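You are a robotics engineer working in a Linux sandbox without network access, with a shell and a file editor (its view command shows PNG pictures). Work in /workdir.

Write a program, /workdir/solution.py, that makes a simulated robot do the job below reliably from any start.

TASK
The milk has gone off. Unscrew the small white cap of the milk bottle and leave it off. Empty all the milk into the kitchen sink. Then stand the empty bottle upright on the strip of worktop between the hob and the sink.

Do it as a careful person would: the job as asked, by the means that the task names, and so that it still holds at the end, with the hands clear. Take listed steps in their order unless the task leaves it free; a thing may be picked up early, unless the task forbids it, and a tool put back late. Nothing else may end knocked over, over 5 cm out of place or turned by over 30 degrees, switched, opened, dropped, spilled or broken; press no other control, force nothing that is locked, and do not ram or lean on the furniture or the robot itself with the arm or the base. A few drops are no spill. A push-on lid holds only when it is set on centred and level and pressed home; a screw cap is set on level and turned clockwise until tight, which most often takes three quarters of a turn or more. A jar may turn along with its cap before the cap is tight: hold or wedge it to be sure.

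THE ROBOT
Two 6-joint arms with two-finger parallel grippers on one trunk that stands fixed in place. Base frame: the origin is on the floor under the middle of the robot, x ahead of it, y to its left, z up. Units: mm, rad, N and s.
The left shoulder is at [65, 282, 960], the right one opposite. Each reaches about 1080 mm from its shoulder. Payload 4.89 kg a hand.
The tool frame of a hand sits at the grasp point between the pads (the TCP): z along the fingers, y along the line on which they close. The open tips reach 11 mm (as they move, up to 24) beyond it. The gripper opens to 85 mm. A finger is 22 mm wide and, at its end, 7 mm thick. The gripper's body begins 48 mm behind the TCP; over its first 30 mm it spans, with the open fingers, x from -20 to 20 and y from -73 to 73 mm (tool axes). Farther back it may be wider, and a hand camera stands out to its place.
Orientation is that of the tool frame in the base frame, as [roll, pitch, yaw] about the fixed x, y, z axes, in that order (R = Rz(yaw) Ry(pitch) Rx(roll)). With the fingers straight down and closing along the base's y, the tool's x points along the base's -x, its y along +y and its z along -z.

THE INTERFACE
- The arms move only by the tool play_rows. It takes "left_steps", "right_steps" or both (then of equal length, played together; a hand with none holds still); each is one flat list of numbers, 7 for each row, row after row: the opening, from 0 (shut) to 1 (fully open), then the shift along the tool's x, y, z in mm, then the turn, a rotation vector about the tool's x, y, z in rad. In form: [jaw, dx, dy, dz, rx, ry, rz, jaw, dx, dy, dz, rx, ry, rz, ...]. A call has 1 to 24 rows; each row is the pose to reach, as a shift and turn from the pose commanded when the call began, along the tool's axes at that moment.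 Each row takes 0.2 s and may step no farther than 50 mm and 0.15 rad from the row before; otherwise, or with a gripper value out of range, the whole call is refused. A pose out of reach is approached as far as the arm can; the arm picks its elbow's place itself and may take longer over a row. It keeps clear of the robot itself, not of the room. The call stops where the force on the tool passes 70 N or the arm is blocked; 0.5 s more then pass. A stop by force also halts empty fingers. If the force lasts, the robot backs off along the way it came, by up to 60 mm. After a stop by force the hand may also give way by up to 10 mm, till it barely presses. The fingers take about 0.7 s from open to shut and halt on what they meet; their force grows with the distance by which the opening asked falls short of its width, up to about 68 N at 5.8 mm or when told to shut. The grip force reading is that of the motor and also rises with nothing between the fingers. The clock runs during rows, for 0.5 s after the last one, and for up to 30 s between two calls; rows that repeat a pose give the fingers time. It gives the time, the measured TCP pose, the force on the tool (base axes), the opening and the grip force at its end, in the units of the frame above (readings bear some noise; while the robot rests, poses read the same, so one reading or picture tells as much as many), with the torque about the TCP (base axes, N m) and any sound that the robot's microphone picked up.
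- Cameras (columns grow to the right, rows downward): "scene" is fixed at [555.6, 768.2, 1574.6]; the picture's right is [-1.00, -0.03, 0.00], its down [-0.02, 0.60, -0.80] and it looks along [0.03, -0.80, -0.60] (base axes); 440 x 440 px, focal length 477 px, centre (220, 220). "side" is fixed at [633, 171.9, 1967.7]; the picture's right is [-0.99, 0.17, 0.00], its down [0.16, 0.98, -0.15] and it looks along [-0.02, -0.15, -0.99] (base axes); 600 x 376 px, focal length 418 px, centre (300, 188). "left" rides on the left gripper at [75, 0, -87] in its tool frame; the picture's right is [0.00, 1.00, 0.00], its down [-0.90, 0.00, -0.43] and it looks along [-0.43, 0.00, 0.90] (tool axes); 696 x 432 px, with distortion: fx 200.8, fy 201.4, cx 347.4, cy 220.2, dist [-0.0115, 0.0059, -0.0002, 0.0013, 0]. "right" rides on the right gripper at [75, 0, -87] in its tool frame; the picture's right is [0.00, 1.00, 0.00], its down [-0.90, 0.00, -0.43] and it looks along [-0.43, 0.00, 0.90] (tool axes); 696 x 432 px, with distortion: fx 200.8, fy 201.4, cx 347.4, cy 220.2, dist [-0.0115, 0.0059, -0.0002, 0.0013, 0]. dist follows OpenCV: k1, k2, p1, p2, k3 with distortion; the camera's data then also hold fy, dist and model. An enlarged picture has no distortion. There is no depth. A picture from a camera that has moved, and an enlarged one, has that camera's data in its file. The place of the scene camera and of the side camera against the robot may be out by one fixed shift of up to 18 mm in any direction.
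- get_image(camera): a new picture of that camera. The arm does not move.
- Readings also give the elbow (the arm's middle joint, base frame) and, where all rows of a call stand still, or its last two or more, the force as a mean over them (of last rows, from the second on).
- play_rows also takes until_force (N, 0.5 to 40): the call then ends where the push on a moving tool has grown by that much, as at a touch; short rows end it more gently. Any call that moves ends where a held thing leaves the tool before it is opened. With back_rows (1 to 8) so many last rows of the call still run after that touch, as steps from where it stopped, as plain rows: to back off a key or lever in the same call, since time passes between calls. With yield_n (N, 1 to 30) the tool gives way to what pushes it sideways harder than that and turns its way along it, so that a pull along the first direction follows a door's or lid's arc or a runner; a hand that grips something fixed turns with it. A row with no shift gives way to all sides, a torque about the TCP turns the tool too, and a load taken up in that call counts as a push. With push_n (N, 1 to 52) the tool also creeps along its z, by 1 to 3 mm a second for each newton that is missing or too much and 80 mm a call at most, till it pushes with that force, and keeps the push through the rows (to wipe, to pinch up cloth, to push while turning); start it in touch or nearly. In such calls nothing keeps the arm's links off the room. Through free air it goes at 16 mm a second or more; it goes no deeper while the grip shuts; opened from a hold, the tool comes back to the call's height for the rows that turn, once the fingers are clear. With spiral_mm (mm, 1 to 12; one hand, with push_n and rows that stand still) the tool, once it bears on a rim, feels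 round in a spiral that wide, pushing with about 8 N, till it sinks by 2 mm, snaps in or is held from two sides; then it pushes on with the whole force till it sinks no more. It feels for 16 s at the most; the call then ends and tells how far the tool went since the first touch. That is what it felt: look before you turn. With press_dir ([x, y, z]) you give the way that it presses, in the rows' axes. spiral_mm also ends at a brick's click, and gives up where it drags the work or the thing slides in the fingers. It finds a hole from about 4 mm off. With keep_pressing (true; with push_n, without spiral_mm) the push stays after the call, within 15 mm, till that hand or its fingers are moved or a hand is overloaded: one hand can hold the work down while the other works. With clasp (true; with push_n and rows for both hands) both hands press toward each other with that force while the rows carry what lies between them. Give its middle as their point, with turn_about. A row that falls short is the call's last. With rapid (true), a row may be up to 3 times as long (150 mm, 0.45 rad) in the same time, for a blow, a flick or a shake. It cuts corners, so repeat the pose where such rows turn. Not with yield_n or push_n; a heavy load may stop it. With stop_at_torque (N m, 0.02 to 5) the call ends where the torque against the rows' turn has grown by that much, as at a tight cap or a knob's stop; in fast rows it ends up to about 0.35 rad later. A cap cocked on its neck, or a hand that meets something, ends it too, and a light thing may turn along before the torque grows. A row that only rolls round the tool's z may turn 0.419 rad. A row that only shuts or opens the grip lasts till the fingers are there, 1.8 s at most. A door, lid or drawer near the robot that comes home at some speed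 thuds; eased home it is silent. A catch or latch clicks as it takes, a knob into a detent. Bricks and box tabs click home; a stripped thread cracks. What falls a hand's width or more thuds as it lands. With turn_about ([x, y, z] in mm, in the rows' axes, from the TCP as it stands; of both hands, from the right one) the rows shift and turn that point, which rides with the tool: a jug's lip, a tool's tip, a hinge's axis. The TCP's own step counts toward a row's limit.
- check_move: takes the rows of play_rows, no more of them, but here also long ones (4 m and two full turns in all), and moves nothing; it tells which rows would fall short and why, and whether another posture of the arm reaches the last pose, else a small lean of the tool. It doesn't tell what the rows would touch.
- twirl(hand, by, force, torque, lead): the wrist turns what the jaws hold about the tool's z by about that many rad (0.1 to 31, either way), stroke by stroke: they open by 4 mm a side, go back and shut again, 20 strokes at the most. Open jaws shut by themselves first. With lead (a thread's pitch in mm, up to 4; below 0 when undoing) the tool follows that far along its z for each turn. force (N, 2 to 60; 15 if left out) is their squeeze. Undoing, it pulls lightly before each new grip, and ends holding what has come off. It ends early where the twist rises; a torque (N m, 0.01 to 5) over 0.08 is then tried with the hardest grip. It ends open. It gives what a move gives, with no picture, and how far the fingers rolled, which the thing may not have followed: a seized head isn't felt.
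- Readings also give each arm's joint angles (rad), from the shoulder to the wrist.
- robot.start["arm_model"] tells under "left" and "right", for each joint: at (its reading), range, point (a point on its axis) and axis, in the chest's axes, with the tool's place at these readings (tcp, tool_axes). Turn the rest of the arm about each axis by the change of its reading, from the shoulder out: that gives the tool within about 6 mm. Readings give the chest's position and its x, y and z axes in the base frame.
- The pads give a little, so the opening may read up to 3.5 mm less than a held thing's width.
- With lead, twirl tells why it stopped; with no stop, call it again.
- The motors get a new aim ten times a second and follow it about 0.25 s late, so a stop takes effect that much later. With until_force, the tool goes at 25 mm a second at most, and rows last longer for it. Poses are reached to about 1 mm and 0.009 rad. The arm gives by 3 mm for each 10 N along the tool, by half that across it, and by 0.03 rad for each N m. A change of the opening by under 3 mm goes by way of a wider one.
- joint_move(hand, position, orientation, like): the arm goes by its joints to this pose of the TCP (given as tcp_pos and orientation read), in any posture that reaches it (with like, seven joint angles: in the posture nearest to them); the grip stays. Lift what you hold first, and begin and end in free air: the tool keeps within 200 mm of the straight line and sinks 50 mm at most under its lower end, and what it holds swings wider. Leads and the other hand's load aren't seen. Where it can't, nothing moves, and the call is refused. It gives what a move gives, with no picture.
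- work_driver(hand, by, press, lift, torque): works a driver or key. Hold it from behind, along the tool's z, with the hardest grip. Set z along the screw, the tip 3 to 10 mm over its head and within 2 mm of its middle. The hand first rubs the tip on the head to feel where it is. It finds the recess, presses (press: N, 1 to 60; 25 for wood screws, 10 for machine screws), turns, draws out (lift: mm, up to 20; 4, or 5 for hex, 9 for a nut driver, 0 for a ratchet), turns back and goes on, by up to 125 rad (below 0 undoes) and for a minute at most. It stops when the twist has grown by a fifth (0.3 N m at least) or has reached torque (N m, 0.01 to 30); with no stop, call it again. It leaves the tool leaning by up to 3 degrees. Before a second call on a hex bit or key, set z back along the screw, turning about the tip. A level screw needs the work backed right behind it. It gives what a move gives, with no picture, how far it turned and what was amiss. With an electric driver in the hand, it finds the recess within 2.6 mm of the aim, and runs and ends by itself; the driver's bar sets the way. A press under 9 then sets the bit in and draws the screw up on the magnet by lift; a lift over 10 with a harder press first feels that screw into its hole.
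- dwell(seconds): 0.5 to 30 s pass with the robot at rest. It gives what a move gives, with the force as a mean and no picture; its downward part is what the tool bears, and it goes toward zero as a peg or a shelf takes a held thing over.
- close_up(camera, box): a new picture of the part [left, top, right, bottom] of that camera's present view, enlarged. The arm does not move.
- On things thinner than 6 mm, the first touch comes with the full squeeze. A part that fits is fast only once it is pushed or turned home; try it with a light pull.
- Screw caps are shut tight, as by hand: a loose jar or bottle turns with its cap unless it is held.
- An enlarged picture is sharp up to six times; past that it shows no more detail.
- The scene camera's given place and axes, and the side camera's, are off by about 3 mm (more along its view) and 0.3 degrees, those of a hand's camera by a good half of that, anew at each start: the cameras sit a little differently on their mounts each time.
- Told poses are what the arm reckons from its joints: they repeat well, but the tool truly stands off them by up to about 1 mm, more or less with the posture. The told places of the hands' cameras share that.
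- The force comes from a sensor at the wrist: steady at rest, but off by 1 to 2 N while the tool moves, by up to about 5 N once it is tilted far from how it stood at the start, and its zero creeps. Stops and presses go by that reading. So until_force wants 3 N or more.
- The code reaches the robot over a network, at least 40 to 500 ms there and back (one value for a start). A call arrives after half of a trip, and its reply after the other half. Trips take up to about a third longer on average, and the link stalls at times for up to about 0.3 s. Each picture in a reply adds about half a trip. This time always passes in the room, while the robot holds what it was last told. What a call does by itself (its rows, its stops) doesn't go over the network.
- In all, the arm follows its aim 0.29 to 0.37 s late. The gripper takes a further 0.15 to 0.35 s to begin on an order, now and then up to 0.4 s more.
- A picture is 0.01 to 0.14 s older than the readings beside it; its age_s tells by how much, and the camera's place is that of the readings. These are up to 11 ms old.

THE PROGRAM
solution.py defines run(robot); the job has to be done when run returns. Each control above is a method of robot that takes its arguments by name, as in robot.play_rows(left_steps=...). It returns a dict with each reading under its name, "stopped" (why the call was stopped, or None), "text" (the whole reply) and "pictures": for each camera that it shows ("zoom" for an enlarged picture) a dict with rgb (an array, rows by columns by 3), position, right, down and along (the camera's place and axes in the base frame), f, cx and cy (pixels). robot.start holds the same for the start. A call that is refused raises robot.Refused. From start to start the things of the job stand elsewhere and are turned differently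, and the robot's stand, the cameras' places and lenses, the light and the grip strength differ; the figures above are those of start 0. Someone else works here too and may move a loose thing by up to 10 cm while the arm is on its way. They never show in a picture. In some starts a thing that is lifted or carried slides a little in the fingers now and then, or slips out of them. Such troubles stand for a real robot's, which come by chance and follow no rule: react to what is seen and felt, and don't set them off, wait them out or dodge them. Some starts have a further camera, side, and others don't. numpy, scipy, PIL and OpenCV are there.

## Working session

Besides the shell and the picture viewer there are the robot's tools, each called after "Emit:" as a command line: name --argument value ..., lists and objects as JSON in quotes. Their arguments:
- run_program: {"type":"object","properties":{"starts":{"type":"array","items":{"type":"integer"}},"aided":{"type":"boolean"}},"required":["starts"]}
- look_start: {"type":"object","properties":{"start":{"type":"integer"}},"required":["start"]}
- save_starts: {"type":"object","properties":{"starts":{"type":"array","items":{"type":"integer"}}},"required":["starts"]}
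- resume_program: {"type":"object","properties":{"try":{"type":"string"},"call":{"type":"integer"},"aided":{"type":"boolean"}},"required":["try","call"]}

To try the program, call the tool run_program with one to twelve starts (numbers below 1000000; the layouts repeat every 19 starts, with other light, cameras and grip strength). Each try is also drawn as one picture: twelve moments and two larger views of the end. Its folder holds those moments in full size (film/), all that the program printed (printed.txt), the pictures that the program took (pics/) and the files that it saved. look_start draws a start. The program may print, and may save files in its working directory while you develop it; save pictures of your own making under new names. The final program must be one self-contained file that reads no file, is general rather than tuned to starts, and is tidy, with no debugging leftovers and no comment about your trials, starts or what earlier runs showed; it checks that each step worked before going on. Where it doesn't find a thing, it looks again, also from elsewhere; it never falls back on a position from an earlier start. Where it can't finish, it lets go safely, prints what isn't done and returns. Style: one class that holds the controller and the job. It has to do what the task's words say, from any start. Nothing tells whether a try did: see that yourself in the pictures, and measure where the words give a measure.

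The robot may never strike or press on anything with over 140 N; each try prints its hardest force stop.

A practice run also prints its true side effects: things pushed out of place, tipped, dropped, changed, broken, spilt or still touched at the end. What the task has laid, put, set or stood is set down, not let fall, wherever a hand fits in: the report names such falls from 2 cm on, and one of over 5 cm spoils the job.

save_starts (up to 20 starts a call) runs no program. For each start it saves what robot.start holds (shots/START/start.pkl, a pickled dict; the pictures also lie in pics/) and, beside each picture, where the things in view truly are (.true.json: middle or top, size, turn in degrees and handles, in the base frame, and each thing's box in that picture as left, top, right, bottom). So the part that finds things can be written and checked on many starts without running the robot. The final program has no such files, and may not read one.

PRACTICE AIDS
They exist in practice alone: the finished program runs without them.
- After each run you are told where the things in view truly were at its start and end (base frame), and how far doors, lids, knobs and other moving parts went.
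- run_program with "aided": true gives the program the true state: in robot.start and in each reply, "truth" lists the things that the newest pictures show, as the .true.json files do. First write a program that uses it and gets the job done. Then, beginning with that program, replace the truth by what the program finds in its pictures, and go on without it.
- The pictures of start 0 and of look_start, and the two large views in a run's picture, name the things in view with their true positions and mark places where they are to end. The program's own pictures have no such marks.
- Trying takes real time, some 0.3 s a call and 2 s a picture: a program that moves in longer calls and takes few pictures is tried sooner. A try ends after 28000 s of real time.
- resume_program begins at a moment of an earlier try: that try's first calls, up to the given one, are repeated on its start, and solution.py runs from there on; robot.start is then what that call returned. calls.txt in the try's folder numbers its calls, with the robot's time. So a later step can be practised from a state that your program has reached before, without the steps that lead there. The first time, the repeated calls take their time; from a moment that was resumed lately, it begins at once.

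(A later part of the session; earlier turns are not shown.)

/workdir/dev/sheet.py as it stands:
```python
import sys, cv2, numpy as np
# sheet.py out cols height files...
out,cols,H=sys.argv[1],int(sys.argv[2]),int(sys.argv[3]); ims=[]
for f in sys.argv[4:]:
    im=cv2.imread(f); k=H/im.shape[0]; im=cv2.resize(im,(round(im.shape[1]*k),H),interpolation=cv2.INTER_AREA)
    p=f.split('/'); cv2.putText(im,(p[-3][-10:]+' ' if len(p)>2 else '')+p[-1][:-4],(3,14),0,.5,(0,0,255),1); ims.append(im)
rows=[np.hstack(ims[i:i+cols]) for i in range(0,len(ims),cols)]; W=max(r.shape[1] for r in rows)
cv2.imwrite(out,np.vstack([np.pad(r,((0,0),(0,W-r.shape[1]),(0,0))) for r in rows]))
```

```bash
cd /workdir/runs/005_start0 && grep -E '^([0-9]|    )' printed.txt | cut -c1-150 | head -60; grep -iE 'sound|micro|heard' printed.txt | cut -c1-300 | head -5; python3 - <<'E'
for l in open('printed.txt'):
    if l.startswith("[{'name"):
        for t in eval(l):
            if any(k in t['name'] for k in('milk','tap','sink')): print(t)
E
cd pics; ls *.png | tr '\n' ' '; python3 /workdir/dev/sheet.py /workdir/dev/a.png 4 290 $(ls *.png | grep -E 'zoom|right|scene' | tail -19)
```

```text
    49.8 [[676.5, 290.0, 1184.6], [-3.138, 0.005, -0.524], [-0.2, 0.0, -0.8], [0.0, -0.02, -0.02], 42.4, 66.6, [-0.005, 0.309, 0.0, 1.103, 1.41, 1.576
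    55.4 [[565.1, 450.1, 1185.2], [-3.138, 0.0, 3.141], [-0.2, -0.1, -0.4], [0.01, -0.03, -0.01], 42.4, 66.4, [-0.328, -0.003, 0.0, 1.466, 1.461, 1.56
    57.4 [[564.7, 450.8, 950.0], [3.138, 0.002, -3.141], [0.2, 0.1, 0.2], [-0.02, 0.04, 0.02], 42.4, 67.0, [-0.328, 0.106, 0.0, 1.974, 2.082, 1.574, -
    60.3 [[565.3, 450.0, 932.6], [3.138, 0.0, -3.141], [-0.3, -0.1, 1.0], [0.02, -0.04, 0.02], 42.4, 66.4, [-0.326, 0.129, 0.0, 1.998, 2.129, 1.574, -
    62.3 [[565.3, 450.0, 932.7], [3.138, 0.0, -3.141], [-0.6, 0.1, 0.6], [0.0, -0.07, 0.01], 59.9, 0.0, [-0.326, 0.129, 0.0, 1.998, 2.129, 1.574, -0.3
    63.5 [[565.1, 449.8, 999.7], [-3.137, 0.004, -3.14], [-0.3, -0.1, 0.3], [0.01, -0.02, 0.01], 59.9, 0.0, [-0.33, 0.052, 0.0, 1.89, 1.944, 1.566, -0
    66.0 [[481.4, 399.7, 1250.4], [3.141, 0.0, -3.14], [-0.2, 0.2, -0.4], [-0.03, -0.01, -0.01], 59.9, 0.1, [-0.276, -0.178, 0.0, 1.452, 1.276, 1.571,
    69.5 [[677.5, 289.9, 1039.0], [2.26, -1.569, 1.63], [0.6, -2.5, -7.5], [0.21, -0.11, 0.31], 59.1, 66.3, [0.7, 0.822, 0.0, 1.033, 0.283, -1.52, -0.
    75.4 [[755.3, -39.2, 1040.0], [1.871, -1.571, 2.019], [0.6, -2.4, -7.0], [0.14, -0.05, 0.3], 59.1, 65.9, [0.154, 0.499, 0.0, 1.585, 0.513, -0.976,
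    78.2 [[755.7, -39.2, 1039.9], [-1.569, -1.051, -0.82], [0.6, -2.8, -7.1], [0.12, -0.07, 0.35], 59.1, 66.2, [0.154, 0.501, 0.0, 1.585, 0.515, -0.97
30 [0.5, -2.7, -7.5] [0.16, -0.11, 0.32] []
30 [0.8, -2.6, -7.2] [0.12, -0.08, 0.34] []
    84.5 [[754.7, -40.5, 1040.7], [-1.571, -0.7, -0.82], [0.4, -2.4, -7.3], [0.13, -0.16, 0.29], 59.1, 65.6, [0.152, 0.497, 0.0, 1.588, 0.515, -0.97, 
50 [0.7, -2.3, -7.1] [0.1, -0.13, 0.32] []
50 [0.6, -2.4, -7.2] [0.11, -0.14, 0.31] []
    90.1 [[754.9, -39.2, 1040.2], [-1.567, -0.522, -0.822], [0.2, -2.5, -7.1], [0.1, -0.12, 0.27], 59.1, 65.8, [0.154, 0.499, 0.0, 1.588, 0.52, -0.974
60 [0.5, -2.7, -7.2] [0.12, -0.13, 0.31] []
60 [0.6, -2.2, -7.4] [0.13, -0.14, 0.27] []
    95.7 [[755.2, -39.3, 1039.8], [-1.574, -0.346, -0.819], [0.8, -2.6, -7.0], [0.11, -0.12, 0.35], 59.1, 65.5, [0.154, 0.499, 0.0, 1.585, 0.51, -0.97
70 [0.6, -2.2, -7.0] [0.11, -0.14, 0.3] []
70 [0.5, -2.5, -6.9] [0.11, -0.14, 0.31] []
    101.5 [[754.3, -39.5, 1040.1], [-1.572, -0.264, -0.819], [0.6, -2.6, -7.1], [0.14, -0.18, 0.31], 59.1, 65.8, [0.154, 0.497, 0.0, 1.587, 0.513, -0.
75 [0.9, -2.8, -6.9] [0.14, -0.17, 0.36] []
75 [0.5, -2.6, -6.9] [0.14, -0.18, 0.31] []
    106.9 [[755.9, -39.3, 1039.8], [-1.567, -0.173, -0.82], [0.7, -2.4, -6.3], [0.09, -0.12, 0.33], 59.1, 65.7, [0.154, 0.501, 0.0, 1.587, 0.52, -0.97
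80 [0.6, -2.1, -5.7] [0.07, -0.11, 0.28] []
80 [0.3, -2.3, -5.5] [0.09, -0.12, 0.27] []
    112.7 [[755.0, -40.1, 1040.1], [-1.569, -0.085, -0.821], [0.8, -2.6, -5.3], [0.08, -0.09, 0.34], 59.1, 64.9, [0.152, 0.499, 0.0, 1.588, 0.518, -0.
85 [0.8, -2.4, -4.8] [0.09, -0.1, 0.32] []
85 [0.6, -2.7, -4.7] [0.1, -0.1, 0.32] []
    118.1 [[755.1, -40.1, 1040.7], [-1.571, 0.001, -0.82], [0.7, -2.3, -4.7], [0.16, -0.09, 0.29], 59.1, 65.4, [0.152, 0.497, 0.0, 1.587, 0.513, -0.97
90 [0.7, -2.5, -3.9] [0.13, -0.07, 0.3] []
90 [0.8, -2.3, -4.0] [0.15, -0.1, 0.3] []
    123.9 [[754.5, -39.4, 1039.7], [-1.575, 0.084, -0.82], [0.8, -2.0, -3.5], [0.15, -0.07, 0.31], 59.1, 64.5, [0.154, 0.499, 0.0, 1.587, 0.511, -0.97
95 [0.5, -2.0, -3.2] [0.18, -0.1, 0.28] []
95 [0.8, -2.2, -3.2] [0.19, -0.11, 0.33] []
    129.3 [[754.6, -39.4, 1040.0], [-1.568, 0.176, -0.819], [0.6, -2.4, -2.5], [0.16, -0.05, 0.32], 59.1, 63.5, [0.154, 0.499, 0.0, 1.59, 0.522, -0.97
100 [0.9, -2.4, -2.7] [0.17, -0.08, 0.34] []
100 [0.8, -2.7, -2.7] [0.17, -0.08, 0.37] []
    134.9 [[755.3, -39.3, 1039.9], [-1.569, 0.349, -0.825], [0.8, -2.1, -2.3], [0.12, -0.04, 0.3], 59.1, 63.2, [0.155, 0.499, 0.0, 1.588, 0.52, -0.981
110 [0.6, -2.0, -3.0] [0.19, -0.12, 0.25] []
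110 [0.5, -1.8, -2.5] [0.14, -0.07, 0.23] []
    140.9 [[755.5, -39.5, 1040.4], [-1.569, 0.522, -0.82], [0.4, -2.3, -2.4], [0.13, -0.05, 0.27], 59.1, 63.1, [0.154, 0.499, 0.0, 1.585, 0.515, -0.97
120 [0.2, -2.6, -2.4] [0.12, -0.06, 0.27] []
120 [0.6, -2.3, -2.4] [0.11, -0.04, 0.27] []
    146.9 [[754.7, -39.5, 1040.1], [-1.578, 0.784, -0.826], [0.6, -2.2, -2.4], [0.17, -0.06, 0.28], 59.1, 64.0, [0.154, 0.499, 0.0, 1.583, 0.504, -0.9
135 [0.4, -2.1, -2.5] [0.18, -0.05, 0.24] []
135 [0.6, -2.5, -2.7] [0.18, -0.07, 0.31] []
    156.3 [[755.5, -39.8, 1039.5], [-2.344, -1.567, -0.047], [0.5, -2.2, -2.7], [0.19, -0.05, 0.27], 59.1, 63.1, [0.152, 0.501, 0.0, 1.585, 0.51, -0.9
    160.1 [[708.8, 249.9, 1039.1], [0.848, -1.567, 3.044], [0.7, -2.4, -2.4], [0.16, -0.04, 0.3], 59.1, 64.1, [0.623, 0.798, 0.0, 1.08, 0.309, -1.443,
    163.3 [[709.4, 250.2, 1019.7], [0.805, -1.568, 3.089], [0.4, -2.0, 0.0], [0.16, 0.01, 0.25], 59.1, 63.6, [0.623, 0.815, 0.0, 1.1, 0.346, -1.442, -
    165.5 [[709.4, 250.2, 1019.7], [0.822, -1.567, 3.072], [0.8, -2.4, -0.5], [0.17, -0.05, 0.3], 85.3, 0.0, [0.623, 0.815, 0.0, 1.1, 0.346, -1.442, -
    167.9 [[599.7, 147.8, 1020.2], [-2.37, -1.566, -0.019], [0.6, -2.1, -0.8], [0.2, -0.08, 0.27], 85.3, 0.1, [0.586, 0.483, 0.0, 1.667, 0.578, -1.407
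{'name': 'milk bottle', 'centre': [755.0, -39.0, 1040.0], 'size': [62.0, 62.0, 220.0], 'yaw': 105.0, 'tilt': 135, 'foot_top_z': [935.0, 1146.0]}
{'name': 'sink bowl', 'centre': [837.0, -140.0, 752.0], 'size': [458.0, 331.0, 316.0], 'yaw': -90.0, 'tilt': 0, 'foot_top_z': [594.0, 910.0]}
{'name': 'kitchen tap spout', 'centre': [993.0, -140.0, 1163.0], 'handles': [[902.0, -140.0, 1136.0]], 'moves': 'turns', 'axis': [0.0, 0.0, 1.0], 'pivot': [1052.0, -140.0, 1002.0], 'now': 0.0, 'shut_open': [0.0, 60.0]}
{'name': 'kitchen tap lever', 'centre': [1052.0, -200.0, 982.0], 'handles': [[1052.0, -205.0, 1048.0]], 'moves': 'turns', 'axis': [0.0, -1.0, 0.0], 'pivot': [1052.0, -186.0, 962.0], 'now': 0.0, 'shut_open': [0.0, 40.0]}
{'name': 'milk bottle cap', 'centre': [565.0, 450.0, 917.0], 'size': [43.0, 43.0, 14.0], 'yaw': 154.0, 'tilt': 0, 'foot_top_z': [910.0, 924.0]}
037_left.png 038_zoom.png 043_scene.png 044_zoom.png 047_left.png 048_zoom.png 053_right.png 057_right.png 074_right.png 075_scene.png 083_right.png 084_scene.png 092_right.png 093_scene.png 105_right.png 106_scene.png 114_right.png 115_scene.png 122_right.png 123_zoom.png 
```

View /workdir/dev/a.png

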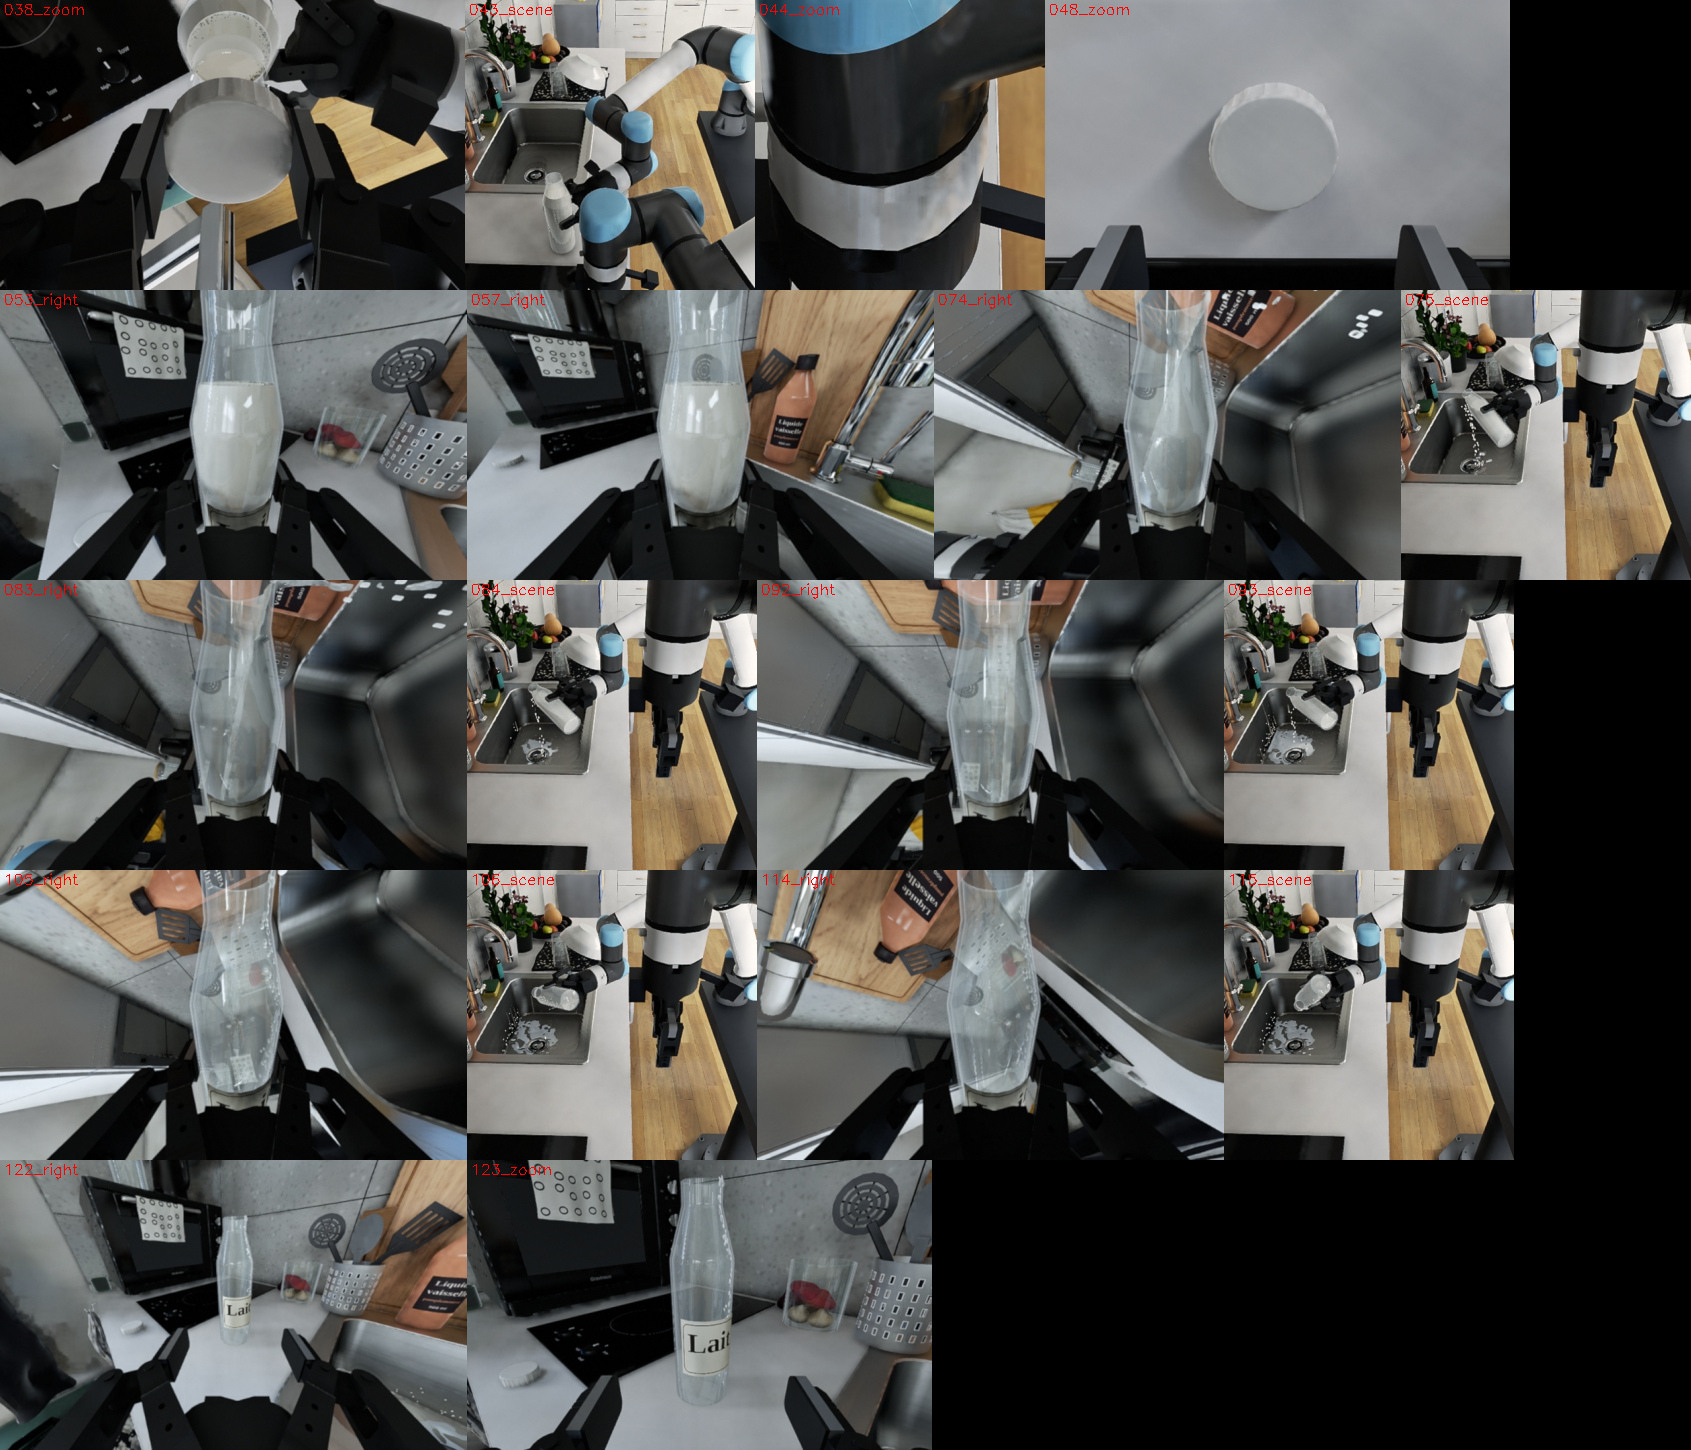

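```bash
cd /workdir && cat > dev/exp1.py <<'E'
import pickle
import numpy as np
from scipy.spatial.transform import Rotation as Rot

def side(h,roll=0,pitch=0):
    z=np.array([np.cos(h)*np.cos(pitch),np.sin(h)*np.cos(pitch),-np.sin(pitch)]); y=np.array([np.sin(h),-np.cos(h),0]); x=np.cross(y,z)
    return np.c_[x,y,z]@Rot.from_rotvec([0,0,roll]).as_matrix()
def down(yaw): return Rot.from_rotvec([0,0,yaw]).as_matrix()@np.diag([-1.,1,-1])
def project(p,P):
    P=np.asarray(P,float)-np.asarray(p['position'])
    z=P@np.asarray(p['along']); x=P@np.asarray(p['right'])/z; y=P@np.asarray(p['down'])/z
    return np.stack([p['cx']+p['f']*x,p['cy']+p.get('fy',p['f'])*y],-1)
class Lost(Exception): pass
class J:
    def __init__(s,robot):
        s.r=robot; s.s=dict(robot.start); s.jaw={'left':1,'right':1}; s.n=0; s.T={t['name']:t for t in s.s['truth']}
    def call(s,name,**k):
        r=getattr(s.r,name)(**k); s.s.update(r); s.n+=1
        T={t['name']:t for t in r.get('truth',[])}; s.T.update(T)
        h='left' if 'left_steps' in k or k.get('hand')=='left' or k.get('camera')=='left' else 'right'
        print(s.n,name,h,s.s['time'],[s.s[h+'_'+k] for k in('tcp_pos','wrist_force','width','grasp_force')],[(n[-3:],T[n]['centre'],T[n]['tilt']) for n in('milk bottle','milk bottle cap') if n in T])
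        x=[l for l in r['text'].split('\n') if not l.startswith(('left_','right_','chest','time','right joints','left joints'))]
        if x and name not in('get_image','close_up'): print('   !!',x,r['stopped'])
        return r
    def pose(s,h): return np.array(s.s[h+'_tcp_pos']),Rot.from_euler('xyz',s.s[h+'_orientation']).as_matrix()
    def move(s,h,p,R=None,step=40,turn=.12,**k):
        p0,R0=s.pose(h); R=R0 if R is None else R
        d=R0.T@(np.array(p)-p0); w=Rot.from_matrix(R0.T@R).as_rotvec()
        n=int(max(1,np.ceil(np.linalg.norm(d)/step),np.ceil(np.linalg.norm(w)/turn)))
        rows=[]
        for i in range(1,min(n,24)+1): rows+=[s.jaw[h],*(d*i/n),*(w*i/n)]
        r=s.call('play_rows',**{h+'_steps':[float(x) for x in rows]},**k)
        if s.jaw[h]==0 and (s.s[h+'_width']<30 or (r['stopped'] and 'asked' not in r['stopped'])):
            s.call('dwell',seconds=1)
            for c in('scene','left','right'): s.pic(c,'lost_'+c)
            raise Lost()
        if n>24 and not r['stopped']: return s.move(h,p,R,step,turn,**k)
        return r
    def grip(s,h,j):
        s.jaw[h]=j; s.call('play_rows',**{h+'_steps':[j,0,0,0,0,0,0]*2})
    def pic(s,cam,name,P=None,rad=None):
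        p=s.call('get_image',camera=cam)['pictures'][cam]
        pickle.dump((p,s.T,{k:v for k,v in s.s.items() if k.startswith(('left','right'))}),open(name+'.pkl','wb'))
        if P is not None:
            P=P() if callable(P) else P
            uv=project(p,P); k=rad*p['f']/((P-p['position'])@p['along']); H,W=p['rgb'].shape[:2]
            box=[int(max(0,uv[0]-k)),int(max(0,uv[1]-k)),int(min(W,uv[0]+k)),int(min(H,uv[1]+k))]
            z=s.call('close_up',camera=cam,box=box)['pictures']['zoom']
            pickle.dump((z,s.T,{k:v for k,v in s.s.items() if k.startswith(('left','right'))}),open(name+'_z.pkl','wb'))
    def b(s): return np.array(s.T['milk bottle']['centre'])
    def run(s):
        g=np.array(s.T['worktop by the hob']['top'])
        h=np.arctan2(g[1]+420,g[0]-110); R=side(h); z=R[:,2]; y=R[:,1]
        s.move('left',[g[0]-150,g[1],1260],down(0)); s.pic('left','l0',s.b,150)
        s.call('joint_move',hand='right',position=list(g+[-50,0,270]-400*z),orientation=list(Rot.from_matrix(R).as_euler('xyz')),like=[.26,-.29,0,2.03,.17,-1.03,0])
        s.pic('right','r0',lambda:s.b()+[0,0,15],170)
        s.move('right',s.b()-200*z,R); s.pic('right','r1',lambda:s.b()+[0,0,25],150)
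        s.move('right',s.b()-100*z,R); s.pic('right','r2')
        s.move('right',s.b()-55*z,R); s.pic('right','r2b')
        s.move('right',s.b(),R,step=20); s.pic('right','r3')
        s.grip('right',0); s.pic('right','r4'); b=s.b()
        s.move('left',[b[0],b[1],1175],down(h-np.pi/2)); s.pic('left','l1',b+[0,0,106],50)
        s.move('left',[b[0],b[1],1141],step=10)
        s.grip('left',0)
        s.call('twirl',hand='left',by=-20,force=40,torque=2,lead=-3)
        p,RL=s.pose('left')
        s.move('left',p+[0,0,25],step=10); s.pic('left','l3'); s.pic('right','r4b')
        c=g+[-160,190,0]
        s.move('left',[c[0],c[1],p[2]+25],down(0))
        s.move('left',c+[0,0,45],down(0))
        s.move('left',c+[0,0,10],down(0),step=2,until_force=4)
        s.grip('left',.7)
        s.move('left',c+[0,0,150],down(0)); s.pic('left','l4',c+[0,0,10],100)
        s.move('left',[g[0]-250,g[1]+150,1250],down(0)); s.pic('left','l5')
        p,_=s.pose('right')
        s.call('dwell',seconds=1)
        s.move('right',p+[0,0,25],R,step=5); s.pic('right','r5')
        s.call('dwell',seconds=1)
        lip=g+[90,-370,0]; q=[*(lip-110*y)[:2],1045]
        s.move('right',q,R,step=20); s.pic('right','r6')
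        q2=[q[0],q[1],1020]
        s.move('right',q2,side(h,1.1),turn=.08)
        s.move('right',q2,side(h,1.9),turn=.012)
        s.move('right',q,side(h,2.4),turn=.04)
        for i in range(2): s.call('dwell',seconds=2)
        s.pic('right','p1')
        s.move('right',q,R); s.pic('right','r6b')
        s.move('right',[g[0]-30,g[1],1045],R,step=20); s.pic('right','r6c')
        s.move('right',[g[0]-30,g[1],1005],R,step=2,until_force=4)
        s.grip('right',1); s.pic('right','r6d')
        s.move('right',s.pose('right')[0]-150*R[:,2],R,step=20); s.pic('right','r7',g+[-30,0,135],150); s.pic('scene','s9',g+[100,-390,0],350)
def run(robot):
    try: J(robot).run()
    except Lost: print('LOST')
    print('\n'*3000)
E
cp dev/exp1.py solution.py
```

```text
(no output)
```

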